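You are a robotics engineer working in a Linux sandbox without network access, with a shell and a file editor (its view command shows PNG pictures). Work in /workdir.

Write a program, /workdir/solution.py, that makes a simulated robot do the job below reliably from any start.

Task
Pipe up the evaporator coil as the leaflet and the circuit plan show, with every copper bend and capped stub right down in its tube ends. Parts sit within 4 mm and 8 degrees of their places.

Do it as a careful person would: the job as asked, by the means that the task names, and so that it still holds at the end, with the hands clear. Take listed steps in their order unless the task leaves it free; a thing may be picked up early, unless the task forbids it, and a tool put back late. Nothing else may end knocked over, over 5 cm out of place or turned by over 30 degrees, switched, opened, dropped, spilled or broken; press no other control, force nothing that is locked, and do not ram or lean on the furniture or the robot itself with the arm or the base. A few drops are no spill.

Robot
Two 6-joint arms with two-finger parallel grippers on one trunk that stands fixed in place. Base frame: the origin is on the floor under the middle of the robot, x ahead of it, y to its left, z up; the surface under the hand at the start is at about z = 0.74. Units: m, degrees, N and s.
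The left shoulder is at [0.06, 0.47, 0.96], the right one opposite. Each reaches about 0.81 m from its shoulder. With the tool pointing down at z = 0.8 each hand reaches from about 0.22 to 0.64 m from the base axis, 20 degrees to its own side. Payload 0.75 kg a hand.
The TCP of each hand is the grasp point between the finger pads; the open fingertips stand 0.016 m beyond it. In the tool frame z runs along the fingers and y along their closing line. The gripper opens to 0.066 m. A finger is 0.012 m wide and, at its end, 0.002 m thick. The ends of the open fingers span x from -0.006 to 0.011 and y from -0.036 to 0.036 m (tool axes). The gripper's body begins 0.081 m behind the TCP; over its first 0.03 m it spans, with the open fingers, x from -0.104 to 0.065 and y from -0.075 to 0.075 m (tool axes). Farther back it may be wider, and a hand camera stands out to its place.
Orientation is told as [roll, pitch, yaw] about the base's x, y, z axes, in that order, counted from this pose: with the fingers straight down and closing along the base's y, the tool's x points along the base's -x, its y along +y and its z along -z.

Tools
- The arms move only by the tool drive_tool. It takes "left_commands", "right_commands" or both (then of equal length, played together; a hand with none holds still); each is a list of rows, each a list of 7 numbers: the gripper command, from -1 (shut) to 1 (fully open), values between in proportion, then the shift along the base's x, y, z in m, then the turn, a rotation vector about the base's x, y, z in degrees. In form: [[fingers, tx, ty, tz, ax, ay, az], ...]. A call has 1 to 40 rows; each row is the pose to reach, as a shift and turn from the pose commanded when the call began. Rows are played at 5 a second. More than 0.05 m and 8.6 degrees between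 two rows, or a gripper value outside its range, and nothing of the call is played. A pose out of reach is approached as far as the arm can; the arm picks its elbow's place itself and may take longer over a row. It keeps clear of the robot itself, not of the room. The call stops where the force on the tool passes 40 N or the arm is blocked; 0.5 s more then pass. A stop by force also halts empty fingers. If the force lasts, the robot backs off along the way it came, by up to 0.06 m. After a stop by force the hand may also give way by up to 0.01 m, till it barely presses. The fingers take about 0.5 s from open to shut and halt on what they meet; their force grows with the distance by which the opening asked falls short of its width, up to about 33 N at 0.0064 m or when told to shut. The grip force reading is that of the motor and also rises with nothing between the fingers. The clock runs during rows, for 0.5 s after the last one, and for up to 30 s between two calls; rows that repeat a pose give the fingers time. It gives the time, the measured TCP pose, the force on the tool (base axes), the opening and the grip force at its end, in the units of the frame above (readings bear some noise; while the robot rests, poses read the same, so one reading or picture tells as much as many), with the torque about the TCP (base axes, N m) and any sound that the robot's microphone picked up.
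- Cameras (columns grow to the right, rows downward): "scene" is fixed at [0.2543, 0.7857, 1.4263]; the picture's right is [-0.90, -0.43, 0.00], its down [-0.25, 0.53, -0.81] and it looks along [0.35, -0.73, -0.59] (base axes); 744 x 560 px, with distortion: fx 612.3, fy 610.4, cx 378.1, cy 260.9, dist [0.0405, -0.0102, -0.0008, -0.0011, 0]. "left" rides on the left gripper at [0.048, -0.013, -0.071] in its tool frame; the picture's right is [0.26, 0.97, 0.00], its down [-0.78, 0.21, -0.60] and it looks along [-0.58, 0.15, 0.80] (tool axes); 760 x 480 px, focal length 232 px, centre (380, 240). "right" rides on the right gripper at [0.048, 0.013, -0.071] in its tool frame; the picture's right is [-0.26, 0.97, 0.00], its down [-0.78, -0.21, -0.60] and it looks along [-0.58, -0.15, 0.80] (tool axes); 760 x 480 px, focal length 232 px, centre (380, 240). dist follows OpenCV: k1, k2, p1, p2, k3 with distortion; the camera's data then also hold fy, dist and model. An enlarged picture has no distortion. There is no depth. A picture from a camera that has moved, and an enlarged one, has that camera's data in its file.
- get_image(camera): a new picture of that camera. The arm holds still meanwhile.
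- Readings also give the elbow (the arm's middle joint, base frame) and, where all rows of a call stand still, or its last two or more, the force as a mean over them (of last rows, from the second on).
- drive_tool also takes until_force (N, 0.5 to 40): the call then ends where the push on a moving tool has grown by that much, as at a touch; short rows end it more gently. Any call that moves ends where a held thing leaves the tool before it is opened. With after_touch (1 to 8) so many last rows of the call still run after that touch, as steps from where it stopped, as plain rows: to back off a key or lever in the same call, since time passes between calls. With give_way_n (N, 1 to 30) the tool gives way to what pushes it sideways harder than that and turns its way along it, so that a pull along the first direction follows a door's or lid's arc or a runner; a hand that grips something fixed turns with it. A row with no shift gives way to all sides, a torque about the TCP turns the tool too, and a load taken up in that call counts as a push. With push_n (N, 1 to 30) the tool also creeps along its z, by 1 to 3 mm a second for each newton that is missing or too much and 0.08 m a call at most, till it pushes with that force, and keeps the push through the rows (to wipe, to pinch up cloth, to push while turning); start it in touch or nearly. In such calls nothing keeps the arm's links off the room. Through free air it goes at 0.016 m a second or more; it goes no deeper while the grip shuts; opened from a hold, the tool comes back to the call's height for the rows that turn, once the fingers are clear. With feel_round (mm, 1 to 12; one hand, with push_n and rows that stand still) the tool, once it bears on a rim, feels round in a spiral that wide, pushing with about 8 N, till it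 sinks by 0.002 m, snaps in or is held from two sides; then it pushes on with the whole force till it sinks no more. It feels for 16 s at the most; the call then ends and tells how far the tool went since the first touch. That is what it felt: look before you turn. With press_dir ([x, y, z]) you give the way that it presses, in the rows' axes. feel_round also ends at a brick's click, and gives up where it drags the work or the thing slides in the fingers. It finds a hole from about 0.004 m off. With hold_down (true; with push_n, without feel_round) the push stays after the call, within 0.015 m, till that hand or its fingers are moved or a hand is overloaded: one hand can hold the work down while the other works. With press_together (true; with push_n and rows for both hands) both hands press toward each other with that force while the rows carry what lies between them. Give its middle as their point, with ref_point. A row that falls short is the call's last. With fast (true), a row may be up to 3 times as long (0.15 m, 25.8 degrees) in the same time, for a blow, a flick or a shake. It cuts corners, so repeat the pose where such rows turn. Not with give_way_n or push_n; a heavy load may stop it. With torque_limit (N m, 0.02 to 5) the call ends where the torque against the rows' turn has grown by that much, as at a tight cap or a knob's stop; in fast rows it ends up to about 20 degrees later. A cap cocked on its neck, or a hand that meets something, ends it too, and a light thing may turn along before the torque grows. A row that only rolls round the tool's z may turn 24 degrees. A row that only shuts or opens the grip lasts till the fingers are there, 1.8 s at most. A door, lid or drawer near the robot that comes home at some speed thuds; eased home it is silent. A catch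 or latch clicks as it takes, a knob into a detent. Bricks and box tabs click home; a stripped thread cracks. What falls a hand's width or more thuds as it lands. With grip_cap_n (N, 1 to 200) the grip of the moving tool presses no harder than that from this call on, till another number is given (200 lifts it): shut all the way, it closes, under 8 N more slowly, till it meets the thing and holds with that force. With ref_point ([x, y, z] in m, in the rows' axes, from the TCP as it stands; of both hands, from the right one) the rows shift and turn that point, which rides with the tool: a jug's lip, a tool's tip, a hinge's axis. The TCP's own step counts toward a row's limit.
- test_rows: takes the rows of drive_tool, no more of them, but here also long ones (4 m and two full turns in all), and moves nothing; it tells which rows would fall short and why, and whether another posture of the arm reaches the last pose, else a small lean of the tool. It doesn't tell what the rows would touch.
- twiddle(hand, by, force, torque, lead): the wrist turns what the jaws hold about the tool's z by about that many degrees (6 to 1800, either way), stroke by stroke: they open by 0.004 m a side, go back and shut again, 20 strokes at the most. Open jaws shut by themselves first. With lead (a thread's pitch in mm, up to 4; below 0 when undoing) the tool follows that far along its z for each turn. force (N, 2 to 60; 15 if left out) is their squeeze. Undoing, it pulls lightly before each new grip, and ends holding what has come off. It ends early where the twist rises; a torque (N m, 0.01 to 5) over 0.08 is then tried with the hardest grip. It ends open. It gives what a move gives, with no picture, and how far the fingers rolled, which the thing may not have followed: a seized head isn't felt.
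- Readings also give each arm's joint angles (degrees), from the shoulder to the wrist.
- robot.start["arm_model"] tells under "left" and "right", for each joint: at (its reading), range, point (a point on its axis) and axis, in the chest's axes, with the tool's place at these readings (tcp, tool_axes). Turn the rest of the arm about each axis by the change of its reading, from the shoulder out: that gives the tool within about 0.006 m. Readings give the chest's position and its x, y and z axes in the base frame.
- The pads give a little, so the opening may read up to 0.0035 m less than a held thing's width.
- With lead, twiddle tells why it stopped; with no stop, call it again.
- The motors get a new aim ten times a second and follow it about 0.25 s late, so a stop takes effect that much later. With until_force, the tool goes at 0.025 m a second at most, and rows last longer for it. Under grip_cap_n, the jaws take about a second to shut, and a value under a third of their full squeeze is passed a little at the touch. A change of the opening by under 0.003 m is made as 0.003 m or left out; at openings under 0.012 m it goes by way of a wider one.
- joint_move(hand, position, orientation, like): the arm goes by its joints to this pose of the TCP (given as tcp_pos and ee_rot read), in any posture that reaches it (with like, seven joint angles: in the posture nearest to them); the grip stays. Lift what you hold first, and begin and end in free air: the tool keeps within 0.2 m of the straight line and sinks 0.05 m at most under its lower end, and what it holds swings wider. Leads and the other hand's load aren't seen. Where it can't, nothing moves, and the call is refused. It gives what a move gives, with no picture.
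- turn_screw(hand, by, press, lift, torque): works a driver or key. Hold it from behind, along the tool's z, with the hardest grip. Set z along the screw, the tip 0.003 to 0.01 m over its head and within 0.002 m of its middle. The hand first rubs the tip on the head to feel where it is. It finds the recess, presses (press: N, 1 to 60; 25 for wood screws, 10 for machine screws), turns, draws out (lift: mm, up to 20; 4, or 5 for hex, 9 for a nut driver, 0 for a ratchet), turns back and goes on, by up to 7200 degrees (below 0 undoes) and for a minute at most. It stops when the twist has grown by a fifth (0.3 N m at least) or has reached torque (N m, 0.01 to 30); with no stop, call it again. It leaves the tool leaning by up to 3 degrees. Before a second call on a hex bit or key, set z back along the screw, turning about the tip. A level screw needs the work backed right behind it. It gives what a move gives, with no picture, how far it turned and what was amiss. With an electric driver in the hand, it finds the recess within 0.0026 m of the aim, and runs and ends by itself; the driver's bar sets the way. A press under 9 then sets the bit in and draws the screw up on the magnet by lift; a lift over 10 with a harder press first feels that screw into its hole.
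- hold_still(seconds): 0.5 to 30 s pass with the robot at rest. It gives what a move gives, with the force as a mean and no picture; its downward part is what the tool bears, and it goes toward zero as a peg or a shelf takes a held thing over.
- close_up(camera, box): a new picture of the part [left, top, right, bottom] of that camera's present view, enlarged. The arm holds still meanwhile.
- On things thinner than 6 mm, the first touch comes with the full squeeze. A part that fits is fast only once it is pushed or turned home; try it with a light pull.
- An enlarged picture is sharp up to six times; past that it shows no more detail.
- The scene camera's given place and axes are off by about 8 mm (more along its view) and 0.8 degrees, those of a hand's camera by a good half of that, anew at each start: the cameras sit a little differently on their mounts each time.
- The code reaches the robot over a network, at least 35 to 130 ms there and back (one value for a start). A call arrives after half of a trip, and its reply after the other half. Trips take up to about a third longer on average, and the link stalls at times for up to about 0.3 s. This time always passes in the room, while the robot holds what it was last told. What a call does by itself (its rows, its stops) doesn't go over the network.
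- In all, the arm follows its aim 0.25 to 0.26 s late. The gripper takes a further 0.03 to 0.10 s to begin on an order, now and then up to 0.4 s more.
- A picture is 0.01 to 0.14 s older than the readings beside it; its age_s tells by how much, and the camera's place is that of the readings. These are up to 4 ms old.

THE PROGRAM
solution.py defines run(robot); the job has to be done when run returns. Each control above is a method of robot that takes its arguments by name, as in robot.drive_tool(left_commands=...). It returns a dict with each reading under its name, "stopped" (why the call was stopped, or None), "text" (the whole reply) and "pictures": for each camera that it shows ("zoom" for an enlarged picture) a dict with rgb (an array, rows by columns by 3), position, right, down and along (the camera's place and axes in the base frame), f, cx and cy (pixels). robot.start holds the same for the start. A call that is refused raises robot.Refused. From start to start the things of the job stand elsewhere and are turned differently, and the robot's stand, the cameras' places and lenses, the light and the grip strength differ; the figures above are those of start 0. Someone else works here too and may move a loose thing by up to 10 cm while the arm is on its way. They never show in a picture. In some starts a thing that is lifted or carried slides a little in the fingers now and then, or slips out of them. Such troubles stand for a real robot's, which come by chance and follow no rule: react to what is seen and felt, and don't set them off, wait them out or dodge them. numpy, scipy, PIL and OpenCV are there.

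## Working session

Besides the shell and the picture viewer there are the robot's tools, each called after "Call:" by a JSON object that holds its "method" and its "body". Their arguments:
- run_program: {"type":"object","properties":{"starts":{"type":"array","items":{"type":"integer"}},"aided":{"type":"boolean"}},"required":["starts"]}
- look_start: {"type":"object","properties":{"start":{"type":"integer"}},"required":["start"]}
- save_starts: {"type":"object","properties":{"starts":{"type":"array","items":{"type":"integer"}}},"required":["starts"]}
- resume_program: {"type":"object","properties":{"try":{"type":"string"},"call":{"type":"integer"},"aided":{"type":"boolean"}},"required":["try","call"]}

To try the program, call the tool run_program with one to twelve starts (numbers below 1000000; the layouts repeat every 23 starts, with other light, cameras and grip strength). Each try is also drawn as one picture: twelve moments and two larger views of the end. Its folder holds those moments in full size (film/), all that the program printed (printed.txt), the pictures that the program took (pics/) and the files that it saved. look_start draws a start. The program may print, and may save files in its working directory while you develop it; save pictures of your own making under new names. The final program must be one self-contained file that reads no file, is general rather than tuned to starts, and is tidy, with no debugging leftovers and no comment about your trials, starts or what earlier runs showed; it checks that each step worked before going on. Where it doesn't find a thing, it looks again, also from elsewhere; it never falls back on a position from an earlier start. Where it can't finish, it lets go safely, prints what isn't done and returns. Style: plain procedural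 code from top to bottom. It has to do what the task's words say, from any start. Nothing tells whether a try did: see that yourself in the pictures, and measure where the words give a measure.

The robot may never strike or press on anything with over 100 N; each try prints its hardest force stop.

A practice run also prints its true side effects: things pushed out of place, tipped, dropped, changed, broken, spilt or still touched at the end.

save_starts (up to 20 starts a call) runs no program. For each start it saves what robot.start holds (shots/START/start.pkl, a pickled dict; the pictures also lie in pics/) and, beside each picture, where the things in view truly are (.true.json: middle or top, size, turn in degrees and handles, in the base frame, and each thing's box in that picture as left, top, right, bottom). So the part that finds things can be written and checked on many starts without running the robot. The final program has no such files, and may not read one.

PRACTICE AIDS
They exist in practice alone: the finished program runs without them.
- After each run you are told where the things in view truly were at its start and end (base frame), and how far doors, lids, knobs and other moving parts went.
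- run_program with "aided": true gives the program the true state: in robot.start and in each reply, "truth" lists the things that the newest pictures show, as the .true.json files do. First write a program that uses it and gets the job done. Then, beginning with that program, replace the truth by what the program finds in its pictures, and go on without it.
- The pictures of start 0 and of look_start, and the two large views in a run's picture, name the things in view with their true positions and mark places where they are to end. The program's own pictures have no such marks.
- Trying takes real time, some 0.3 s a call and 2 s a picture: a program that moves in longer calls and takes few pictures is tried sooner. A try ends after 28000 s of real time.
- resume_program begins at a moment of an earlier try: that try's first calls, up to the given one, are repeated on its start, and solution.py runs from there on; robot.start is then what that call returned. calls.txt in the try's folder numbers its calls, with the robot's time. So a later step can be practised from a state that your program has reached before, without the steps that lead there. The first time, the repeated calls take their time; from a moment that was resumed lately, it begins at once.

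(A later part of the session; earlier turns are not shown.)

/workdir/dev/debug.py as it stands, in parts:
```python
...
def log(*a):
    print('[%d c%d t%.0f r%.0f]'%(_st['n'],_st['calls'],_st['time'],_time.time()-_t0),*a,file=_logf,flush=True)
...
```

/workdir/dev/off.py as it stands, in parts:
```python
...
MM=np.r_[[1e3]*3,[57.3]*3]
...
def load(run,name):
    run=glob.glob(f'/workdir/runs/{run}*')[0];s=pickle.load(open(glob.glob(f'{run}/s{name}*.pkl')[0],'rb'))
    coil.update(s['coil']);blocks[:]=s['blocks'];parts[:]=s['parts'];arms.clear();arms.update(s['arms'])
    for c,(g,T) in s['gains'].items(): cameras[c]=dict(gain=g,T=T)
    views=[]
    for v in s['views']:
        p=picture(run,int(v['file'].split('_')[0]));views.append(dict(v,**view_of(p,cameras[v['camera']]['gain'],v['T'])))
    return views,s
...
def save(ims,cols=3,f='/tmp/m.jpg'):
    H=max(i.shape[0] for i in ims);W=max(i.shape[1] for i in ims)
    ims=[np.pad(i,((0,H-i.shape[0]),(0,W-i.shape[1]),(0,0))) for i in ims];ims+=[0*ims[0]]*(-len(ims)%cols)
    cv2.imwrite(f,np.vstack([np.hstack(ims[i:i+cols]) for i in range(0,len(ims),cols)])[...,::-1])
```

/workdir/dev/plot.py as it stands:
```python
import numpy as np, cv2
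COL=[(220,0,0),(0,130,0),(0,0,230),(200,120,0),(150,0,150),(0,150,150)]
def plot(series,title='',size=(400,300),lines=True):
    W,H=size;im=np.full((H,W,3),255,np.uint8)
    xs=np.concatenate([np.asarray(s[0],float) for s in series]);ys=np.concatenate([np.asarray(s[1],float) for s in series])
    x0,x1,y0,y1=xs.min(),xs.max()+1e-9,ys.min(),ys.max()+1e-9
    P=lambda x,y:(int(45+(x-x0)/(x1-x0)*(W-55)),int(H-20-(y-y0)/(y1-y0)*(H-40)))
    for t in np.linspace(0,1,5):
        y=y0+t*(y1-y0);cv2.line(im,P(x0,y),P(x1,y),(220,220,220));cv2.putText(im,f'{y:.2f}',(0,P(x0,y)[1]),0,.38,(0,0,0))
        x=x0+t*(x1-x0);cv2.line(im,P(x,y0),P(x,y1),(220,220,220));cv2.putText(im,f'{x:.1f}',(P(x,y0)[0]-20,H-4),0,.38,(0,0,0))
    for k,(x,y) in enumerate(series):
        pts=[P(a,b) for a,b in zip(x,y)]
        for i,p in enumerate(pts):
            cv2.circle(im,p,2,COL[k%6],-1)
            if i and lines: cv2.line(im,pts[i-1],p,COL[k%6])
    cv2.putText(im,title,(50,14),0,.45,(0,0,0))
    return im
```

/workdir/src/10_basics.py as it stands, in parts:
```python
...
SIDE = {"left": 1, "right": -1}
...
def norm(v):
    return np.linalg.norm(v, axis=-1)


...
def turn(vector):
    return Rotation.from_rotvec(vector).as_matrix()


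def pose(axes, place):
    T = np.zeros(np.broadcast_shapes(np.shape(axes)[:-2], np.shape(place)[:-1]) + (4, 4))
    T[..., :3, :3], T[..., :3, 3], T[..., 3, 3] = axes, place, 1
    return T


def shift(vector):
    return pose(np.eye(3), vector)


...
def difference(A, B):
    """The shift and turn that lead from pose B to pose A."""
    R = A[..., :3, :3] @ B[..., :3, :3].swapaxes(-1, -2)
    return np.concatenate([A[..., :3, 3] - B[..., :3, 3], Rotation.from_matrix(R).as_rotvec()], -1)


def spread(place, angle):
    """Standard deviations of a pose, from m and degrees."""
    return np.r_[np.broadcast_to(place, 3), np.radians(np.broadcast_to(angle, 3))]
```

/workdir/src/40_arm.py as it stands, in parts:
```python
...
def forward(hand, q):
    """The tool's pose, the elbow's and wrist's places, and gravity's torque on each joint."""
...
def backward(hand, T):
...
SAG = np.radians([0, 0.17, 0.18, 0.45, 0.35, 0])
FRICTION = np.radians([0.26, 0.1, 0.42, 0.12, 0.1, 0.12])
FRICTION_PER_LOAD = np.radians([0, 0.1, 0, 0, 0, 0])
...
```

Call:
{"method": "run_program", "body": {"starts": [0,2,9], "aided": true}}

```text
start 0: the program ran to its end; ended at 542 s after 305 calls; force stops 0; side effects: none; picture: runs/011_start0/film.png
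truly, at the start (base frame, m): short return bend middle [0.483, 0.272, 0.776], turned -84.0 degrees; short return bend middle [0.533, 0.277, 0.776], turned -84.0 degrees; short return bend middle [0.583, 0.282, 0.776], turned -84.0 degrees; short return bend middle [0.633, 0.287, 0.776], turned -84.0 degrees; short return bend middle [0.682, 0.293, 0.776], turned -84.0 degrees; red inlet stub middle [0.364, 0.354, 0.771], turned 62.0 degrees; red inlet stub middle [0.324, 0.131, 0.771], turned -39.0 degrees; short return bend middle [0.462, -0.356, 0.776], turned -90.0 degrees; short return bend middle [0.512, -0.356, 0.776], turned -90.0 degrees; short return bend middle [0.562, -0.356, 0.776], turned -90.0 degrees; long crossover bend middle [0.612, -0.356, 0.782], turned -90.0 degrees; long crossover bend middle [0.662, -0.357, 0.782], turned -90.0 degrees; blue outlet stub middle [0.333, -0.183, 0.771], turned 46.0 degrees; blue outlet stub middle [0.481, -0.45, 0.771], turned -138.0 degrees; drilled bend block middle [0.558, 0.28, 0.75], turned -84.0 degrees
truly, at the end (base frame, m): short return bend middle [0.605, 0.072, 0.881], turned -91.0 degrees; short return bend middle [0.533, 0.277, 0.776], turned -84.0 degrees; short return bend middle [0.583, 0.282, 0.776], turned -84.0 degrees; short return bend middle [0.633, 0.287, 0.776], turned -84.0 degrees; short return bend middle [0.683, 0.293, 0.776], turned -84.0 degrees; red inlet stub middle [0.508, 0.148, 0.884], turned 178.0 degrees; red inlet stub middle [0.324, 0.131, 0.771], turned -39.0 degrees; short return bend middle [0.6, -0.128, 0.882], turned 89.0 degrees; short return bend middle [0.51, -0.356, 0.776], turned -90.0 degrees; short return bend middle [0.56, -0.356, 0.776], turned -90.0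 degrees; long crossover bend middle [0.61, -0.357, 0.782], turned -90.0 degrees; long crossover bend middle [0.66, -0.357, 0.782], turned -90.0 degrees; blue outlet stub middle [0.503, -0.153, 0.884], turned -140.0 degrees; drilled bend block middle [0.535, -0.356, 0.75], turned -90.0 degrees; drilled bend block middle [0.558, 0.28, 0.75], turned -84.0 degrees

start 2: the program ran to its end; ended at 530 s after 301 calls; force stops 0; side effects: none; picture: runs/011_start2/film.png
truly, at the start (base frame, m): short return bend middle [0.552, 0.376, 0.776], turned -99.0 degrees; short return bend middle [0.602, 0.368, 0.776], turned -99.0 degrees; short return bend middle [0.651, 0.36, 0.776], turned -99.0 degrees; short return bend middle [0.7, 0.352, 0.776], turned -99.0 degrees; short return bend middle [0.75, 0.343, 0.776], turned -99.0 degrees; red inlet stub middle [0.38, 0.456, 0.771], turned -91.0 degrees; red inlet stub middle [0.386, 0.388, 0.771], turned -155.0 degrees; short return bend middle [0.532, -0.298, 0.776], turned -88.0 degrees; short return bend middle [0.582, -0.296, 0.776], turned -88.0 degrees; short return bend middle [0.632, -0.294, 0.776], turned -88.0 degrees; long crossover bend middle [0.682, -0.292, 0.782], turned -88.0 degrees; long crossover bend middle [0.732, -0.29, 0.782], turned -88.0 degrees; blue outlet stub middle [0.347, -0.153, 0.771], turned -138.0 degrees; blue outlet stub middle [0.336, -0.322, 0.771], turned 156.0 degrees; drilled bend block middle [0.626, 0.364, 0.75], turned -99.0 degrees
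truly, at the end (base frame, m): short return bend middle [0.623, 0.159, 0.882], turned -92.0 degrees; short return bend middle [0.602, 0.368, 0.776], turned -99.0 degrees; short return bend middle [0.651, 0.36, 0.776], turned -99.0 degrees; short return bend middle [0.7, 0.352, 0.776], turned -99.0 degrees; short return bend middle [0.75, 0.343, 0.776], turned -99.0 degrees; red inlet stub middle [0.38, 0.456, 0.771], turned -91.0 degrees; red inlet stub middle [0.528, 0.238, 0.884], turned -155.0 degrees; short return bend middle [0.616, -0.041, 0.882], turned -92.0 degrees; short return bend middle [0.582, -0.297, 0.776], turned -88.0 degrees; short return bend middle [0.632, -0.294, 0.776], turned -88.0 degrees; long crossover bend middle [0.682, -0.292, 0.782], turned -88.0 degrees; long crossover bend middle [0.732, -0.29, 0.782], turned -88.0 degrees; blue outlet stub middle [0.347, -0.153, 0.771], turned -138.0 degrees; blue outlet stub middle [0.517, -0.063, 0.884], turned -82.0 degrees

start 9: the program ran to its end; ended at 518 s after 293 calls; force stops 0; side effects: none; picture: runs/011_start9/film.png
truly, at the start (base frame, m): short return bend middle [0.569, 0.221, 0.776], turned -85.0 degrees; short return bend middle [0.619, 0.225, 0.776], turned -85.0 degrees; short return bend middle [0.669, 0.23, 0.776], turned -85.0 degrees; short return bend middle [0.718, 0.235, 0.776], turned -85.0 degrees; short return bend middle [0.768, 0.24, 0.776], turned -85.0 degrees; red inlet stub middle [0.432, 0.353, 0.771], turned -126.0 degrees; red inlet stub middle [0.445, 0.27, 0.771], turned -154.0 degrees; short return bend middle [0.487, -0.432, 0.776], turned -94.0 degrees; short return bend middle [0.537, -0.435, 0.776], turned -94.0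 degrees; short return bend middle [0.587, -0.438, 0.776], turned -94.0 degrees; long crossover bend middle [0.637, -0.441, 0.782], turned -94.0 degrees; long crossover bend middle [0.686, -0.445, 0.782], turned -94.0 degrees; blue outlet stub middle [0.286, -0.383, 0.771], turned -25.0 degrees; blue outlet stub middle [0.233, -0.411, 0.771], turned -76.0 degrees; drilled bend block middle [0.562, -0.436, 0.75], turned -94.0 degrees; blue buffer capacitor middle [0.597, 0.928, 0.768], turned -99.0 degrees
truly, at the end (base frame, m): short return bend middle [0.628, 0.003, 0.881], turned -99.0 degrees; short return bend middle [0.619, 0.225, 0.776], turned -85.0 degrees; short return bend middle [0.669, 0.23, 0.776], turned -85.0 degrees; short return bend middle [0.718, 0.235, 0.776], turned -85.0 degrees; short return bend middle [0.768, 0.24, 0.776], turned -85.0 degrees; red inlet stub middle [0.543, 0.09, 0.884], turned 112.0 degrees; red inlet stub middle [0.445, 0.27, 0.771], turned -154.0 degrees; short return bend middle [0.599, -0.195, 0.881], turned -99.0 degrees; short return bend middle [0.536, -0.435, 0.776], turned -94.0 degrees; short return bend middle [0.586, -0.438, 0.776], turned -94.0 degrees; long crossover bend middle [0.635, -0.441, 0.782], turned -94.0 degrees; long crossover bend middle [0.685, -0.445, 0.782], turned -94.0 degrees; blue outlet stub middle [0.496, -0.205, 0.884], turned 65.0 degrees; blue outlet stub middle [0.233, -0.411, 0.771], turned -76.0 degrees; drilled bend block middle [0.561, -0.436, 0.75], turned -94.0 degrees
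```

```bash
cd /workdir && cat > dev/lg.sh <<'EOF'
#!/bin/bash
# lg.sh run pattern [width]
for d in /workdir/runs/$1*; do echo "== $(basename $d)"; grep -E "$2" $d/log.txt | sed -E 's/^\[[0-9]+ //; s/ t[0-9]+ r[0-9]+\]//; s/ +/ /g; s/\[ /[/g; s/ \]/]/g' | cut -c1-${3:-150}; done
EOF
chmod +x dev/lg.sh; dev/lg.sh 011_start0 "PICK|press|all|truth|TEXT|STOP" 110 | sed 's/open 0.*//' | head -90
```

```text
== 011_start0
c52 PICK short left 0.9689845402691112 289 [14.42 0.55 50.16] [-0.64 -0.18 -0.75] [-0.07 0.98 -0.18]
c71 hover all [0.94 0.62 36.52 1.33 -2.45 0.02]
c71 truth short return bend [0.607, 0.071, 0.917] -91.0 2 [0.888, 0.946]
c76 low all [0.64 1.36 16.47 1.41 0.7 -0.04]
c76 truth short return bend [0.608, 0.073, 0.898] -91.0 3 [0.87, 0.927]
c79 press left 0 err [1.11 -0.89 6.28 -0.94 -0.51 0.34] F [-1.2, -0.5, 8.3] 
c80 press left 5 err [0.55 -1.02 -0.89 -0.61 -0.02 0.35] F [-7.0, 2.7, 5.5] 
c81 press left 10 err [0.95 -1.04 -1.19 -0.82 -0.08 0.42] F [7.2, -2.3, 11.9] 
c82 press left 15 err [-1.61 -1.86 -6.46 -0.6 0.55 -0.01] F [1.7, -1.8, 11.2] 
c83 press left 20 err [-1.41 -1.79 -6.67 -0.61 0.41 0.23] F [-2.3, 1.2, 14.1] 
c84 press left 24 err [-1. -1.86 -8.75 -0.59 0.84 0.22] F [8.0, -5.2, 18.2] 
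c85 press left 28 err [-1.67 -1.82 -14.24 -0.39 0.98 0.38] F [4.8, -3.6, 17.2] 
c88 down all [-1.75 -0.98 -6.3 -1.17 -0.43 -1.58]
c88 truth short return bend [0.605, 0.072, 0.882] -91.0 3 [0.853, 0.91]
c89 press left 0 err [-0.1 -0.2 0.1 -0.1 0.07 0.03] F [-4.9, 3.1, 4.7] 
c93 open all [-1.14 -0.99 -6.45 -1. -0.94 -1.51]
c93 truth short return bend [0.605, 0.072, 0.882] -91.0 3 [0.853, 0.91]
c103 press left 5 err [2.09 -0.21 8.9 -1.12 -0.48 0.23] F [-8.2, 3.3, 13.3] 
c104 press left 15 err [2.39 -0.13 8.59 -1.12 -0.56 0.5] F [-4.6, 2.0, 21.1] 
c105 press left 24 err [2.38 -0.13 8.4 -1.32 -0.41 0.46] F [0.5, -0.6, 27.0] 
c106 press left 30 err [1.78 0.17 8.31 -1.32 -0.27 0.32] F [-0.1, -0.9, 31.7] 
c107 truth short return bend [0.606, 0.072, 0.881] -91.0 2 [0.853, 0.91]
c113 truth short return bend [0.605, 0.072, 0.881] -91.0 2 [0.853, 0.91]
c113 PICK short right 0.4727667134679013 575 [8.89 -0.75 53.99] [-0.48 0.17 -0.86] [-0.07 -0.98 -0.16]
c133 hover all [0.13 -1.01 39.94 -1.98 -1.74 -1.19]
c133 truth short return bend [0.603, -0.128, 0.92] 88.0 2 [0.891, 0.95]
c138 low all [-2.23 -0.98 10.34 -0.62 0.8 -0.38]
c138 truth short return bend [0.601, -0.129, 0.892] 89.0 1 [0.864, 0.921]
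c141 press right 0 err [1.12 0.23 5.72 0.62 -0.13 -0.18] F [-5.7, -2.0, 6.7] 
c142 press right 5 err [1.31 0.53 2.04 0.62 -0.05 -0.23] F [-4.4, -1.4, 9.0] 
c143 press right 10 err [-0.12 0.61 -2.81 0.32 0.46 -0.01] F [-10.7, -3.6, 8.3] 
c144 press right 15 err [-0.12 0.71 -4.02 0.42 0.37 -0.17] F [0.5, 1.2, 13.1] 
c145 press right 20 err [-0.12 0.62 -4.21 0.62 0.46 -0.22] F [-1.4, 0.9, 16.0] 
c146 press right 24 err [0.18 0.53 -4.8 0.62 0.46 -0.22] F [8.4, 4.0, 20.6] 
c147 press right 28 err [-0.56 -0.79 -14.54 -0.08 1.14 -0.1] F [-1.7, 0.4, 15.1] 
c150 down all [-0.01 -0.07 -8.35 0.07 -0.54 -0.08]
c150 truth short return bend [0.602, -0.129, 0.882] 89.0 4 [0.853, 0.91]
c151 press right 0 err [-0.3 0.3 0.32 0.1 0.08 0.15] F [-1.9, -1.1, 3.0] 
c155 open all [0.01 -0.28 -8.24 -0.62 -1.05 -0.4]
c155 truth short return bend [0.602, -0.129, 0.882] 89.0 4 [0.853, 0.91]
c165 press right 5 err [2.42 -4.37 0.14 0.12 0.1 -0.54] F [-1.5, -0.5, 7.8] 
c166 press right 15 err [2.82 -4.74 -1.15 0.43 0.18 -0.69] F [-0.6, -0.7, 14.9] 
c167 press right 24 err [3.62 -5.13 -2.23 0.53 0.27 -0.53] F [-10.2, -5.5, 18.6] 
c168 press right 30 err [4.62 -5.79 -5.03 0.63 0.35 -0.88] F [0.2, -1.2, 21.3] 
c169 truth short return bend [0.6, -0.128, 0.882] 89.0 9 [0.853, 0.911]
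c175 truth short return bend [0.6, -0.128, 0.882] 89.0 7 [0.853, 0.911]
c175 PICK red left 0.5022341684422906 412 [2.4 -2.2 51.79] [-0.05 0.05 -1.] [0.68 0.74 -0.]
c193 hover all [0.81 -0.34 21.27 0.2 -1.92 0.16]
c193 truth red inlet stub [0.508, 0.148, 0.902] 178.0 0 [0.871, 0.933]
c198 low all [-0.24 -0.95 17.44 -0.26 0.54 -0.13]
c198 truth red inlet stub [0.508, 0.148, 0.899] 178.0 2 [0.867, 0.93]
c201 press left 0 err [0.82 -1.43 6.94 -0.61 -0.6 -0.23] F [8.5, -5.8, 12.2] 
c202 press left 5 err [0.72 -1.34 6.93 -0.75 -0.77 -0.21] F [8.1, -4.8, 15.2] 
c203 press left 10 err [0.52 -1.25 6.73 -0.82 -0.65 -0.12] F [-7.5, 5.0, 13.0] 
c204 press left 15 err [0.62 -1.34 6.54 -0.7 -0.58 -0.13] F [6.8, -5.0, 20.3] 
c205 press left 20 err [0.52 -1.06 2.16 -0.53 -0.21 -0.16] F [-5.6, 2.7, 17.4] 
c206 press left 24 err [0.53 -0.68 -2.01 -0.15 0.12 -0.1] F [-4.2, 2.0, 18.9] 
c207 press left 28 err [0.23 -0.3 -6.29 0.03 0.49 -0.13] F [-7.6, 4.0, 16.6] 
c210 down all [0.59 -0.52 2.92 0.29 -0.43 -0.14]
c210 truth red inlet stub [0.508, 0.148, 0.884] 178.0 2 [0.853, 0.916]
c211 press left 0 err [-0.1 -0. -0. 0. -0. -0.] F [-9.2, 4.8, 1.3] 
c215 open all [0.47 0.33 3.16 1.23 -0.51 -0.14]
c215 truth red inlet stub [0.508, 0.148, 0.884] 178.0 2 [0.853, 0.916]
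c225 press left 5 err [0.39 0.53 -0.87 0.02 0.1 0.28] F [-10.7, 7.0, 1.9] 
c226 press left 15 err [0.59 0.63 -1.07 0.04 0.2 0.17] F [-8.5, 7.0, 10.8] 
c227 press left 24 err [0.69 1.03 -1.16 0.06 0.29 0.26] F [2.4, -1.2, 20.0] 
c228 press left 30 err [0.18 1.53 -1.15 0.2 0.47 0.25] F [-11.0, 7.9, 19.9] 
c229 truth red inlet stub [0.508, 0.148, 0.884] 178.0 1 [0.853, 0.915]
c235 truth red inlet stub [0.508, 0.148, 0.884] 178.0 1 [0.853, 0.915]
c235 PICK blue right 0.5021809920587805 448 [2.4 -2.2 51.79] [-0.05 0.05 -1.] [0.68 0.74 -0.]
c263 hover all [0.48 -1.99 32.57 0.38 0.43 0.24]
c263 truth blue outlet stub [0.502, -0.153, 0.916] -138.0 0 [0.885, 0.947]
c268 low all [1.82 -1.49 17.68 -2.31 -1.63 0.]
c268 truth blue outlet stub [0.502, -0.152, 0.899] -138.0 1 [0.868, 0.931]
c271 press right 0 err [2.01 -1.39 7.82 0.65 -0.57 -0.25] F [0.5, 1.2, 8.7] 
c272 press right 5 err [2.1 -1.27 5.04 0.58 -0.36 -0.24] F [3.0, 1.0, 10.2] 
c273 press right 10 err [2.09 -1.45 2.08 0.5 -0.01 -0.31] F [2.1, 0.8, 12.5] 
c274 press right 15 err [1.98 -1.55 1.97 0.64 -0.15 -0.34] F [-4.9, -3.1, 15.3] 
c275 press right 20 err [1.48 -1.05 0.89 0.64 -0. -0.13] F [-6.1, -3.9, 16.1] 
c276 press right 24 err [1.17 -0.65 -0.6 0.71 0.07 -0.13] F [8.5, 6.4, 22.6] 
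c277 press right 28 err [1.07 -0.55 -0.9 0.64 0.14 -0.12] F [-7.6, -4.5, 20.3] 
c280 down all [0.77 -0.28 0.89 0.49 0.48 -0.11]
c280 truth blue outlet stub [0.502, -0.152, 0.884] -140.0 1 [0.853, 0.915]
c281 press right 0 err [-0.09 0.11 0.33 0.14 0.29 0.11] F [1.0, 1.8, 5.0] 
c285 open all [-0.69 0.34 2.14 0.78 0.49 -0.13]
c285 truth blue outlet stub [0.502, -0.152, 0.884] -140.0 1 [0.853, 0.915]
c295 press right 5 err [-0.24 -0.37 -0.05 -0. -0.14 -0.05] F [-0.2, 0.4, 5.6] 
c296 press right 15 err [-0.14 -1.35 -0.43 0.21 0.08 -0.06] F [-7.6, -4.8, 11.8] 
c297 press right 24 err [0.76 -1.24 -0.73 0.28 0.15 -0.15] F [2.6, 1.6, 20.1] 
```

```bash
cd /workdir && dev/lg.sh 011_start[29] "PICK|press.* 28 |down all|truth|TEXT|STOP" 110 | sed 's/open 0.*//' | awk '/truth/{k++; if(k<3||k==6)next} /PICK/{k=0} {print}'
```

```text
== 011_start2
c61 PICK short left 0.5687132094016218 511 [4.16 0.99 53.59] [-0.33 -0.34 -0.88] [-0. 0.93 -0.36]
c96 press left 28 err [-2.36 -1.49 -15. -0.15 1.65 0.34] F [4.2, -2.8, 15.3] 
c99 down all [-3.91 -4.85 -14.41 -3.13 3.32 -0.68]
c99 truth short return bend [0.623, 0.159, 0.882] -92.0 6 [0.853, 0.911]
c104 truth short return bend [0.623, 0.159, 0.882] -92.0 6 [0.853, 0.911]
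c118 truth short return bend [0.623, 0.158, 0.882] -92.0 6 [0.853, 0.911]
c124 PICK short right 1.1771906662557565 192 [-14.34 0.95 50.26] [0.6 -0.3 -0.74] [-0.12 -0.95 0.29]
c160 press right 28 err [-2.1 1.8 -9.34 0.14 0.72 0.04] F [-8.6, -4.7, 16.8] 
c163 down all [-1.93 1.56 -4.58 -2.75 -2.47 -1.32]
c163 truth short return bend [0.616, -0.041, 0.882] -92.0 6 [0.853, 0.911]
c168 truth short return bend [0.616, -0.041, 0.882] -92.0 6 [0.853, 0.911]
c178 truth short return bend [0.616, -0.041, 0.882] -92.0 6 [0.853, 0.911]
c184 PICK red left 0.5022162547077981 353 [2.4 -2.2 51.79] [-0.05 0.05 -1.] [0.68 0.74 -0.]
c216 press left 28 err [0.58 0.7 -0.81 -0.06 0.08 0.29] F [9.6, -5.8, 25.6] 
c219 down all [0.71 0.43 -1.59 -0.63 -1.28 0.3]
c219 truth red inlet stub [0.528, 0.238, 0.884] -154.0 0 [0.853, 0.915]
c224 truth red inlet stub [0.528, 0.238, 0.884] -154.0 0 [0.853, 0.915]
c234 truth red inlet stub [0.528, 0.237, 0.884] -155.0 0 [0.853, 0.915]
c240 PICK blue right 0.5551269945800618 356 [0.35 -1.54 52.74] [0.07 -0.31 -0.95] [0.98 0.22 -0.]
c273 press right 28 err [0.46 -0.54 -0.3 0.21 0.07 0.15] F [3.3, 4.7, 24.5] 
c276 down all [-0.37 -0.36 1.64 -0.24 0.1 0.13]
c276 truth blue outlet stub [0.517, -0.063, 0.884] -82.0 0 [0.853, 0.915]
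c281 truth blue outlet stub [0.517, -0.063, 0.884] -82.0 0 [0.853, 0.915]
c295 truth blue outlet stub [0.517, -0.063, 0.884] -82.0 1 [0.853, 0.915]
== 011_start9
c51 PICK short left 3.78264002367045 26 [14.42 1.19 49.15] [-0.7 -0.48 -0.53] [-0.2 0.85 -0.49]
c89 press left 28 err [-0.57 -0.67 -2.42 -0.62 0.66 0.04] F [1.2, -1.5, 22.9] 
c92 down all [-0.74 -0.3 -1.11 -0.64 1.5 0.18]
c92 truth short return bend [0.629, 0.003, 0.881] -98.0 0 [0.853, 0.91]
c97 truth short return bend [0.628, 0.003, 0.881] -99.0 1 [0.853, 0.91]
c109 truth short return bend [0.627, 0.003, 0.881] -99.0 3 [0.853, 0.91]
c115 PICK short right 0.18095037656344637 1084 [-3.73 0.67 54.26] [0.2 -0.2 -0.96] [0. -0.98 0.2]
c152 press right 28 err [-0.55 1. -3.91 0.29 0.26 0.22] F [-9.8, -4.9, 17.5] 
c155 down all [0.39 1.1 -1.02 2.51 -0.84 -0.71]
c155 truth short return bend [0.599, -0.195, 0.881] -99.0 0 [0.853, 0.91]
c160 truth short return bend [0.599, -0.195, 0.881] -99.0 0 [0.853, 0.91]
c170 truth short return bend [0.599, -0.195, 0.881] -99.0 0 [0.853, 0.91]
c176 PICK red left 0.5753781526800836 392 [0.22 1.29 52.83] [0.06 0.37 -0.93] [-0.99 0.17 -0.]
c209 press left 28 err [2.12 -1.24 1.94 -0.64 -0.44 -0.16] F [0.5, -1.0, 22.9] 
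c212 down all [-0.51 0.62 1.75 3.2 3.98 -0.07]
c212 truth red inlet stub [0.542, 0.091, 0.884] 112.0 5 [0.852, 0.916]
c217 truth red inlet stub [0.542, 0.091, 0.884] 112.0 5 [0.852, 0.916]
c226 truth red inlet stub [0.543, 0.09, 0.884] 112.0 6 [0.852, 0.917]
c232 PICK blue right 0.5564537094832789 244 [3.97 -0.16 51.03] [-0.27 0.01 -0.96] [0.04 1. -0.]
c265 press right 28 err [0.37 0.3 -1.3 -0.13 -0.12 0.1] F [-7.0, -4.7, 21.1] 
c268 down all [0.09 0.18 2.32 -0.15 0.08 0.08]
c268 truth blue outlet stub [0.496, -0.205, 0.884] 65.0 0 [0.853, 0.915]
c273 truth blue outlet stub [0.496, -0.205, 0.884] 65.0 0 [0.853, 0.915]
c287 truth blue outlet stub [0.496, -0.205, 0.884] 65.0 0 [0.853, 0.915]
```

```bash
cd /workdir && cat > /tmp/a.py <<'EOF'
import sys;sys.path.insert(0,'/workdir/dev')
from off import *
for run in sorted(glob.glob('runs/011*')):
    M=pickle.load(open(run+'/moves.pkl','rb'))
    for i,m in enumerate(M):
        if m['kind']=='free' and 'goal' in m:
            e=forward(m['hand'],m['q1'])[0][:3,3]-forward(m['hand'],m['goal'])[0][:3,3]
            if norm(e)>.005:
              for m in M[i:i+1]:
                print(run[-1],m['call'],m['hand'][0],len(m['c']),'e',e*1e3,'q',np.degrees(m['q1']).round(),'\n   dq',np.degrees(m['q1']-m['goal']),'moved',np.degrees(m['goal']-m['q0']).round(1),'way',m['way'],'trim',np.degrees(m['trim'][1:3]).ravel(),m['F'])
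EOF
python3 /tmp/a.py
```

```text
0 97 l 5 e [ 1.58 -3.44  4.01] q [ -26.   53.   44.  -41.   58. -104.] 
   dq [-0.15 -0.2   0.17 -0.89 -1.09  0.5 ] moved [ 0.2  0.1  1.5 -0.6 -0.8  0.9] way [ 1.  1.  1. -1. -1.  1.] trim [ 0.32  0.07 -0.12  0.3 ] [6.8, -5.0, 5.9]
0 98 l 2 e [ 0.38 -2.34  5.21] q [ -26.   53.   43.  -41.   60. -105.] 
   dq [-0.07  0.11 -0.96 -0.27  0.44 -0.07] moved [ 0.1  0.2 -0.2  0.9  1.1 -0.5] way [ 1.  1. -1.  1.  1. -1.] trim [ 0.22  0.1  -0.04  0.26] [-8.2, 2.6, 1.7]
0 99 l 2 e [-0.42 -0.44  5.71] q [ -26.   52.   44.  -40.   60. -105.] 
   dq [-0.05 -0.41 -0.24  0.17  0.35 -0.39] moved [ 0.1 -0.1  1.   0.3 -0.4  0.1] way [ 1. -1.  1.  1. -1. -1.] trim [ 0.27  0.09 -0.4   0.06] [6.1, -3.6, -0.2]
0 100 l 2 e [ 1.48 -0.44  5.51] q [ -26.   52.   44.  -40.   59. -105.] 
   dq [-0.01 -0.37 -0.15  0.03 -0.27 -0.25] moved [ 0.   0.4  0.2 -0.2 -0.3  0.4] way [ 1.  1.  1.  1. -1.  1.] trim [ 0.08 -0.05 -0.48  0.11] [4.7, -2.3, 8.1]
0 101 l 2 e [ 1.58 -0.34  5.41] q [ -26.   52.   44.  -41.   59. -105.] 
   dq [ 0.07 -0.3  -0.18 -0.26 -0.2  -0.06] moved [ 0.   0.4  0.2 -0.   0.3  0.2] way [1. 1. 1. 1. 1. 1.] trim [-0.04  0.02 -0.53  0.13] [5.3, -3.9, 10.0]
0 102 l 2 e [ 0.68 -0.34  5.11] q [ -26.   52.   44.  -41.   59. -104.] 
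   dq [ 0.06 -0.4   0.06 -0.38 -0.15  0.15] moved [-0.1  0.3  0.2  0.3  0.2  0.1] way [-1.  1.  1.  1.  1.  1.] trim [-0.15  0.05 -0.58  0.15] [-11.3, 5.4, 8.5]
0 110 l 41 e [ 0.01  1.68 -6.14] q [ -0. -28. 114.   1.  71.  -0.] 
   dq [ 0.05  0.71  0.34  0.44  0.23 -0.18] moved [ 25.8 -80.8  73.1  38.3   8.  108.3] way [ 1. -1.  1.  1.  1.  1.] trim [-0.45  0.03 -0.48  0.18] [5.3, -1.9, 4.1]
0 134 r 6 e [2.6  1.62 4.76] q [ 25.  47.  49.  26.  62. -70.] 
   dq [ 0.09  0.24 -1.25 -0.31  0.3   0.17] moved [-1.1  1.9 -0.3  3.7  0.3 -2.9] way [-1.  1. -1.  1.  1. -1.] trim [-0.34  0.13  1.07  0.33] [-1.9, 0.0, 2.4]
0 135 r 5 e [-1.92 -0.73 -6.52] q [ 25.  47.  51.  26.  61. -71.] 
   dq [ 0.03  0.22  0.66 -0.02 -0.18  0.03] moved [-0.1  0.   2.1  0.6 -1.3 -0.8] way [-1.  1.  1.  1. -1. -1.] trim [-0.21  0.11  0.43  0.22] [4.3, 2.2, 2.3]
0 162 r 2 e [ 1.92 -4.46 -2.95] q [ 25.  47.  49.  26.  62. -70.] 
   dq [-0.34  0.09  0.24 -0.37 -0.1  -0.25] moved [-0.1 -0.   0.3 -0.6  0.3  0.1] way [-1.  1.  1. -1.  1. -1.] trim [-0.    0.17  0.18  0.37] [8.8, 5.1, 5.5]
0 164 r 2 e [ 2.22 -4.46 -3.45] q [ 25.  47.  49.  27.  62. -70.] 
   dq [-0.42  0.03  0.55  0.   -0.46  0.06] moved [ 0.1  0.2  0.5  0.4 -0.9 -0. ] way [ 1.  1.  1.  1. -1.  1.] trim [-0.04  0.12  0.05  0.22] [13.5, 4.6, 7.3]
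2 107 l 5 e [4.66 6.16 3.95] q [ -23.   46.   51.  -22.   59. -102.] 
   dq [ 0.72 -0.12 -0.41 -0.16  0.17  0.01] moved [-2.2  3.7 -4.5  1.  -0.2 -2.7] way [-1.  1. -1.  1. -1. -1.] trim [0.04 0.03 0.27 0.09] [-15.2, 8.7, 1.0]
2 108 l 7 e [6.61 5.24 7.27] q [ -23.   46.   53.  -22.   57. -101.] 
   dq [ 0.61 -0.48 -0.16  0.05 -0.75 -0.01] moved [-0.7  0.4  1.4 -0.2 -1.4  0.6] way [-1.  1.  1.  1. -1.  1.] trim [-0.02  0.06  0.07 -0.01] [10.2, -0.7, 10.6]
2 109 l 3 e [6.71 5.14 7.17] q [ -23.   46.   53.  -23.   57. -101.] 
   dq [ 0.6  -0.49 -0.1   0.02 -0.85  0.1 ] moved [-0.6  0.5  0.2 -0.1  0.7  0. ] way [-1.  1.  1.  1.  1.  1.] trim [-0.22  0.13  0.01  0.02] [4.7, 1.7, 9.0]
2 110 l 3 e [6.61 5.14 7.27] q [ -23.   46.   52.  -23.   57. -101.] 
   dq [ 0.61 -0.44 -0.24  0.01 -0.67  0.09] moved [-0.6  0.5  0.1 -0.   0.9 -0.1] way [-1.  1.  1.  1.  1.  1.] trim [-0.4   0.18 -0.03  0.04] [-3.0, 5.3, 8.1]
2 111 l 3 e [6.61 5.14 7.17] q [ -23.   46.   53.  -22.   57. -101.] 
   dq [ 0.59 -0.52 -0.05  0.07 -0.88  0.27] moved [-0.6  0.4  0.2 -0.   0.7 -0.1] way [-1.  1.  1.  1.  1.  1.] trim [-0.56  0.21 -0.1   0.06] [-0.7, 3.6, 10.6]
2 112 l 3 e [6.51 5.14 7.27] q [ -23.   46.   53.  -22.   57. -101.] 
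   dq [ 0.59 -0.49 -0.13  0.06 -0.77 -0.02] moved [-0.6  0.5  0.1 -0.1  0.9 -0.3] way [-1.  1.  1.  1.  1. -1.] trim [-0.75  0.25 -0.12  0.06] [0.2, 4.4, 9.1]
2 113 l 3 e [6.61 5.04 7.27] q [ -23.   46.   52.  -22.   57. -102.] 
   dq [ 0.58 -0.41 -0.31  0.1  -0.62 -0.16] moved [-0.6  0.5  0.1 -0.1  0.8  0. ] way [-1.  1.  1.  1.  1. -1.] trim [-0.93  0.28 -0.16  0.07] [13.7, 1.2, 13.9]
2 119 l 7 e [-21.77 -26.29  -4.77] q [ -26.   45.   50.  -22.   63. -103.] 
   dq [-2.88  0.05  0.44 -0.18  1.22  0.11] moved [-0.7 -0.3 -3.6  1.5  5.2 -2.6] way [-1. -1. -1.  1.  1. -1.] trim [-1.08  0.3  -0.25  0.09] [-5.0, 2.4, -4.1]
2 121 l 38 e [-1.33  1.2  -5.92] q [  0. -31. 117.   0.  70.  -1.] 
   dq [ 0.06  0.98 -0.09  0.28  1.19 -0.67] moved [ 26.4 -77.   67.6  21.6   5.6 103.2] way [ 1. -1.  1.  1.  1.  1.] trim [-1.05  0.32 -0.03  0.19] [5.4, -1.5, 4.5]
2 142 l 34 e [ -4.96  -2.62 -11.25] q [-48.  36.  66.  22.  34. -18.] 
   dq [-0.43  0.61  0.55 -0.26 -0.04 -0.28] moved [-47.5  66.5 -51.7  21.9 -35.6 -17.1] way [-1.  1. -1.  1. -1. -1.] trim [-0.31  0.45 -0.09  0.21] [-11.0, 11.5, -0.9]
2 192 l 12 e [ 4.95 -0.3   2.76] q [-16.  16. 119.   4.  48.  23.] 
   dq [ 0.1  -0.03 -0.71  0.17  0.09 -0.31] moved [-0.  -4.4 -0.9 -0.2  5.3  0.3] way [ 1. -1. -1.  1.  1. -1.] trim [0.25 0.09 0.32 0.35] [-1.8, -0.1, -6.3]
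9 98 l 6 e [ 1.73 -0.47  4.71] q [-28.  52.  55. -66.  40. -62.] 
   dq [ 0.1  -0.02 -0.47 -0.58  0.13  0.5 ] moved [  2.1 -10.2  16.4  -7.9  -1.1  10.7] way [ 1. -1.  1. -1. -1.  1.] trim [0.   0.03 0.93 0.08] [16.7, -9.6, -3.4]
```

```bash
cd /workdir && dev/lg.sh 011_start0 "." 170 | awk '/PICK red/{f=1} /^c198/{f=0} f' | grep -v "^c[0-9]* look" | tail -32; cat > /tmp/a.py <<'EOF'
import sys;sys.path.insert(0,'/workdir/dev')
from off import *
from plot import plot
ims=[]
D={}
for run in sorted(glob.glob('runs/011*')):
    M=pickle.load(open(run+'/moves.pkl','rb'))
    for i,m in enumerate(M):
        z=forward(m['hand'],m['q1'])[0]
        nxt=[x['kind'] for x in M[i+1:i+7] if x['hand']==m['hand']]
        if m['kind']=='free' and 'goal' in m and not(not m['held'] and z[2,3]<.94 and z[2,3]>.88 and len(m['c'])<13):
            load=forward(m['hand'],m['q1'])[3]
            D.setdefault(run[-1]+m['hand'][0],[]).append(np.c_[m['q1']-m['q0'],m['q1']-m['c'][-1]-SAG*load,load,m['q1'],m['q1']-m['goal']])
pickle.dump(D,open('/tmp/D.pkl','wb'))
for j in (0,1,2,4):
  for key in('0l','2r','9l'):
    d=np.array(D[key])[:,j];x=np.degrees(d[:,0]);ims.append(plot([(np.sign(x)*np.log10(1+np.abs(x)*10),np.degrees(d[:,1]))],f'j{j} {key}',lines=False,size=(420,260)))
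save(ims,3)
EOF
python3 /tmp/a.py
```

```text
c175 PICK red left 0.5022341684422906 412 [2.4 -2.2 51.79] [-0.05 0.05 -1.] [0.68 0.74 -0.]
c176 travel left True [376.31 355.19 851.77] q [-22. 11. 119. 2. 53. 19.] err [-1.48 0.48 -0.9 0.3 0.49 0.06] cpu 0.0
c177 match left 1 152 0.90 [-0.17 -0.19 1.01 -0.13 -0.1 0.09] sd [0.84 1.1 0.83 0.16 0.15 0.18]
c177 match red 1 rough 41 0.75 [-0.41 -0.21 -0.06 0.06 0.07 -0.] sd [0.41 0.41 1.05 0.44 0.42 0.5]
c178 move left [-0.46 1.05 -35.12 -0.12 -0.33 -0.16] err [0.31 -0.95 -0.83 -0.1 0.1 -0.05] F [0.3, -0.9, 3.1] open 0.037 
c179 match left 1 0 0.00 [-0. 0. 0. 0. -0. -0.] sd [2. 2. 2. 0.5 0.5 0.5]
c179 match red 1 48 0.77 [-0.15 -0.27 -0.06 -0.01 0.11 0.] sd [0.41 0.37 0.64 0.4 0.43 0.5]
c180 move left [-1.62 1.83 -24.17 0.09 0.02 0.05] err [-0.28 0.33 0.57 0.2 -0.15 -0.48] F [1.6, -1.1, 3.8] open 0.037 
c181 match left 1 0 0.00 [0. -0. -0. -0. -0. 0.] sd [2. 2. 2. 0.5 0.5 0.5]
c181 match red 1 44 0.67 [-0.01 0.39 0.02 0.03 -0.07 -0.] sd [0.39 0.36 0.43 0.4 0.43 0.5]
c182 shut 0.0195 32.5
c183 move left [0. 0. 30. 0. 0. 0.] err [1.96 0.49 0.02 0.16 -0.12 -0.] F [-0.8, 0.1, -5.7] open 0.0195 
c184 match left 1 0 0.00 [0. 0. 0. -0. -0. 0.] sd [2. 2. 2. 0.5 0.5 0.5]
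c186 travel left True [515.92 159.19 938.94] q [-34. 42. 50. -4. 87. -112.] err [0.3 1.02 -0.81 -0.2 0.07 0.17] cpu 0.0
c187 match left 1 81 0.41 [0.22 -0.78 -2.09 0.46 0.05 -0.75] sd [0.6 0.61 0.64 0.34 0.39 0.15]
c189 travel right True [356.44 93.07 1005.06] q [75. 40. 53. -46. 65. 69.] err [-1.3 1.86 0.31 -0.14 0.08 -0.07] cpu 0.0
c190 match right 1 1122 0.82 [1.25 0.25 0.85 -0.04 0.3 -0.12] sd [0.29 0.29 0.36 0.05 0.09 0.05]
c191 match left 1 50 0.50 [1.14 -1.01 0.95 0.23 0.2 -0.05] sd [0.28 0.35 0.48 0.23 0.22 0.11]
c192 match scene 1 554 0.89 [0.22 -0.47 -0.67 0.01 0.23 -0.02] sd [0.11 0.24 0.25 0.04 0.05 0.02]
c193 match right 1 390 0.81 [-1.13 -0.3 -0.9 0.12 -0.45 0.04] sd [0.15 0.23 0.25 0.05 0.05 0.04]
c193 prior [0.26 0.72 32.7 -0.2 0.07 0.17]
c193 match red 3 53 0.27 [0.38 -1.01 -5.01 0.84 -1.9 -0.] sd [0.1 0.1 0.23 0.26 0.17 3.]
c193 match red 3 99 0.54 [0.16 -0.01 -6.43 -0.43 -0.08 -0.01] sd [0.09 0.08 0.1 0.18 0.13 3.]
c193 hover all [0.81 -0.34 21.27 0.2 -1.92 0.16]
c193 truth red inlet stub [0.508, 0.148, 0.902] 178.0 0 [0.871, 0.933]
c194 move left [1.32 0.56 4.7 -0.2 1.92 -0.16] err [0.91 1.1 -2.33 -0.1 0.08 -0.01] F [-14.9, 9.3, -3.5] open 0.0195 
c195 move left [-0.91 -1.1 -4.67 0.1 -0.08 0.01] err [0.25 -0.73 -1.51 -0.07 0.27 -0.13] F [2.7, -1.0, 3.0] open 0.0195 
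c196 match left 1 43 0.44 [1.11 -0.54 0.88 -0.13 0.15 -0.22] sd [0.29 0.4 0.46 0.29 0.23 0.1]
c197 match scene 1 562 0.90 [0.2 -0.46 -0.66 0.02 0.22 -0.01] sd [0.11 0.24 0.25 0.04 0.05 0.02]
```

View /tmp/m.jpg

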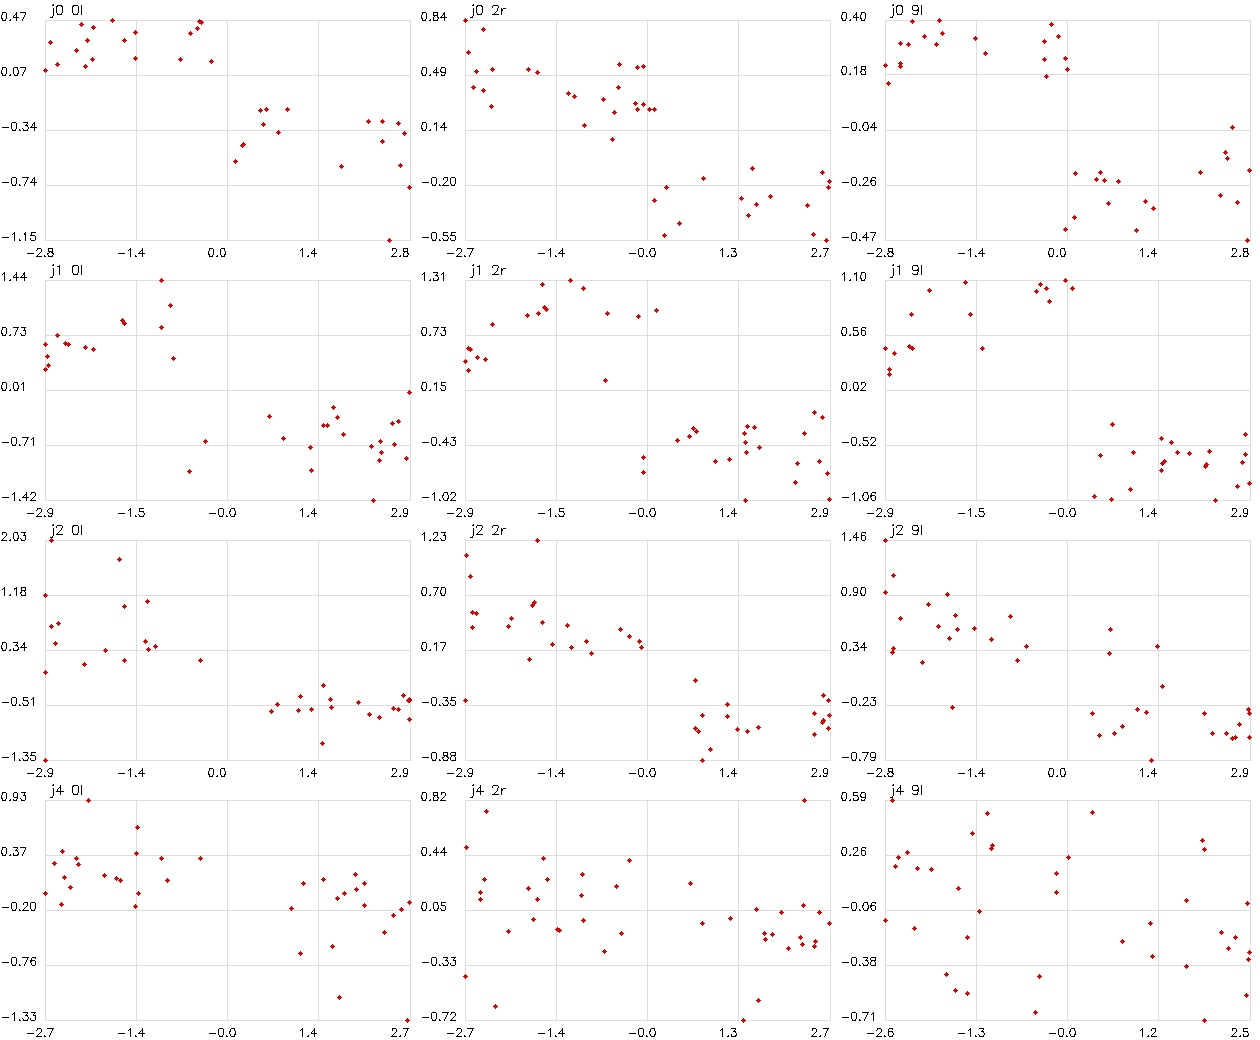

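```bash
cd /workdir && dev/lg.sh 011_start[29] "PICK|shut|prior|hover all|low all|truth" 110 | awk '/PICK/{k=0} {k++} k<=8 && !/prior/ || /==/' | head -52; cat > /tmp/a.py <<'EOF'
import sys;sys.path.insert(0,'/workdir/dev')
from off import *
from scipy.optimize import least_squares
for run in sorted(glob.glob('runs/011*')):
  M=pickle.load(open(run+'/moves.pkl','rb'))
  for h in SIDE:
    L=[m for m in M if m['hand']==h and m['kind']=='free' and 'goal' in m and not(not m['held'] and .94>forward(h,m['q1'])[0][2,3]>.88 and len(m['c'])<13)]
    q1,c,way,q0,goal=(np.array([m[k][-1] if k=='c' else m[k] for m in L]) for k in('q1','c','way','q0','goal'))
    C=forward(h,c)[0];load=forward(h,q1)[3];T1=forward(h,q1)[0]
    def res(x,use):
        Ct=shift(x[:3]*use)@C@pose(turn(x[3:6]*use),np.zeros(3))
        q=backward(h,Ct)+SAG*(1+x[18:24])*load+x[6:12]-way*(FRICTION+FRICTION_PER_LOAD*np.abs(load)+x[12:18])
        return difference(forward(h,q)[0],T1)*MM*[1,1,1,3,3,3]
    sg=np.r_[spread(.003,.5),np.radians([.1]*6),np.radians([.12]*6),[.3]*6]
    out=[]
    for use in(0,1):
        r=least_squares(lambda z:np.r_[res(z*sg,use).ravel(),z],np.zeros(24),loss='soft_l1');e=res(r.x*sg,use);out.append(np.percentile(norm(e[:,:3]),[50,80,95]))
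    print(run[-1],h[0],len(L),'online',np.percentile(norm(T1[:,:3,3]-forward(h,goal)[0][:,:3,3])*1e3,[50,80,95]),*out,(r.x*sg)[:6]*MM,np.degrees(r.x*sg)[12:18],(r.x*sg)[19:23])
EOF
python3 /tmp/a.py
```

```text
== 011_start2
c61 PICK short left 0.5687132094016218 511 [4.16 0.99 53.59] [-0.33 -0.34 -0.88] [-0. 0.93 -0.36]
c71 shut 0.0112 32.5
c82 hover all [2.53 3.68 32.56 6.58 -5.95 2.53]
c82 truth short return bend [0.625, 0.159, 0.917] -89.0 2 [0.887, 0.946]
c87 low all [-0.84 -0.14 14.93 0.68 0.97 -0.38]
c87 truth short return bend [0.625, 0.159, 0.9] -92.0 7 [0.868, 0.932]
c124 PICK short right 1.1771906662557565 192 [-14.34 0.95 50.26] [0.6 -0.3 -0.74] [-0.12 -0.95 0.29]
c135 shut 0.0112 32.9
c146 hover all [0.55 -2.17 36.33 -1.51 -0.78 -0.9]
c146 truth short return bend [0.619, -0.043, 0.917] -93.0 2 [0.887, 0.946]
c151 low all [0.09 -0.36 14.37 -0.82 1.22 0.1]
c151 truth short return bend [0.619, -0.041, 0.896] -92.0 3 [0.867, 0.925]
c184 PICK red left 0.5022162547077981 353 [2.4 -2.2 51.79] [-0.05 0.05 -1.] [0.68 0.74 -0.]
c191 shut 0.0196 33.3
c202 hover all [-0.88 0.37 35.05 -1.35 0.18 -0.42]
c202 truth red inlet stub [0.528, 0.238, 0.917] -155.0 0 [0.886, 0.948]
c207 low all [0.31 1.75 13.54 1.98 -0.63 -0.]
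c207 truth red inlet stub [0.528, 0.237, 0.896] -155.0 2 [0.864, 0.927]
c240 PICK blue right 0.5551269945800618 356 [0.35 -1.54 52.74] [0.07 -0.31 -0.95] [0.98 0.22 -0.]
c248 shut 0.0194 33.1
c259 hover all [-1.08 1.57 35.09 0.09 -0.12 -0.15]
c259 truth blue outlet stub [0.516, -0.061, 0.917] -83.0 0 [0.886, 0.948]
c264 low all [2.54 0.7 21.87 0.17 -0.76 -0.07]
c264 truth blue outlet stub [0.519, -0.062, 0.904] -83.0 1 [0.873, 0.935]
== 011_start9
c51 PICK short left 3.78264002367045 26 [14.42 1.19 49.15] [-0.7 -0.48 -0.53] [-0.2 0.85 -0.49]
c64 shut 0.0115 27.7
c75 hover all [-0.38 3.14 33.22 1.62 1.42 1.25]
c75 truth short return bend [0.629, 0.005, 0.916] -97.0 2 [0.887, 0.945]
c80 low all [3.21 1.57 20.69 1.78 -1.98 0.24]
c80 truth short return bend [0.631, 0.004, 0.903] -98.0 0 [0.874, 0.931]
c115 PICK short right 0.18095037656344637 1084 [-3.73 0.67 54.26] [0.2 -0.2 -0.96] [0. -0.98 0.2]
c127 shut 0.0112 27.7
c138 hover all [1.23 -1.19 38.07 -2.04 -3.92 -0.37]
c138 truth short return bend [0.599, -0.195, 0.919] -99.0 2 [0.889, 0.948]
c143 low all [-0.25 0.74 18.09 -1.02 1.17 0.09]
c143 truth short return bend [0.6, -0.194, 0.9] -99.0 3 [0.871, 0.928]
c176 PICK red left 0.5753781526800836 392 [0.22 1.29 52.83] [0.06 0.37 -0.93] [-0.99 0.17 -0.]
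c184 shut 0.0194 27.5
c195 hover all [-0.92 -0.47 35.69 0.04 0.5 -0.4]
c195 truth red inlet stub [0.54, 0.091, 0.918] 113.0 0 [0.887, 0.949]
c200 low all [-1.15 -0.82 17.1 -0.44 -0.49 -0.23]
c200 truth red inlet stub [0.539, 0.091, 0.899] 114.0 1 [0.868, 0.93]
c232 PICK blue right 0.5564537094832789 244 [3.97 -0.16 51.03] [-0.27 0.01 -0.96] [0.04 1. -0.]
c239 shut 0.0194 27.5
c251 hover all [-0.47 -0.17 33.44 -0.8 -0.23 0.37]
c251 truth blue outlet stub [0.496, -0.205, 0.916] 65.0 0 [0.885, 0.947]
c256 low all [0.06 0.67 19.27 -0.05 0.06 -0.06]
c256 truth blue outlet stub [0.496, -0.204, 0.902] 65.0 1 [0.87, 0.933]
0 l 36 online [1.87 3.09 4.94] [0.98 1.59 3.26] [1.   1.62 3.17] [-0.15  0.1  -0.34 -0.1   0.14 -0.  ] [ 0.04 -0.04 -0.    0.01 -0.01  0.07] [ 0.08 -0.11  0.08 -0.35]
0 r 46 online [1.74 2.68 4.44] [1.14 1.67 2.8 ] [1.22 1.73 2.83] [-0.15  0.45 -0.67  0.15  0.07 -0.06] [ 0.    0.02 -0.04 -0.04  0.01  0.06] [ 0.15 -0.01  0.3  -0.04]
2 l 38 online [1.25 3.31 5.75] [0.77 1.22 1.97] [0.74 1.14 1.81] [-0.44  0.51 -0.3  -0.    0.11 -0.02] [ 0.01 -0.03  0.06 -0.04  0.01  0.14] [ 0.2  -0.13  0.07 -0.11]
2 r 41 online [1.61 2.8  3.86] [0.73 1.34 2.07] [0.82 1.25 2.16] [-0.01 -0.06 -0.75  0.2   0.11 -0.06] [ 0.09 -0.05 -0.02 -0.   -0.02  0.12] [ 0.14 -0.04  0.03 -0.04]
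9 l 39 online [1.79 2.54 3.74] [0.84 1.36 1.95] [0.76 1.36 1.82] [-0.15  0.31 -0.5   0.14  0.06 -0.01] [-0.   -0.05  0.01 -0.01  0.    0.07] [ 0.17 -0.03  0.12  0.03]
9 r 40 online [1.45 2.2  3.21] [0.76 1.05 2.22] [0.67 0.88 2.03] [-0.59 -0.34 -0.69  0.12  0.16 -0.01] [ 0.   -0.03 -0.01  0.01  0.01  0.13] [ 0.13 -0.12  0.11 -0.13]
```

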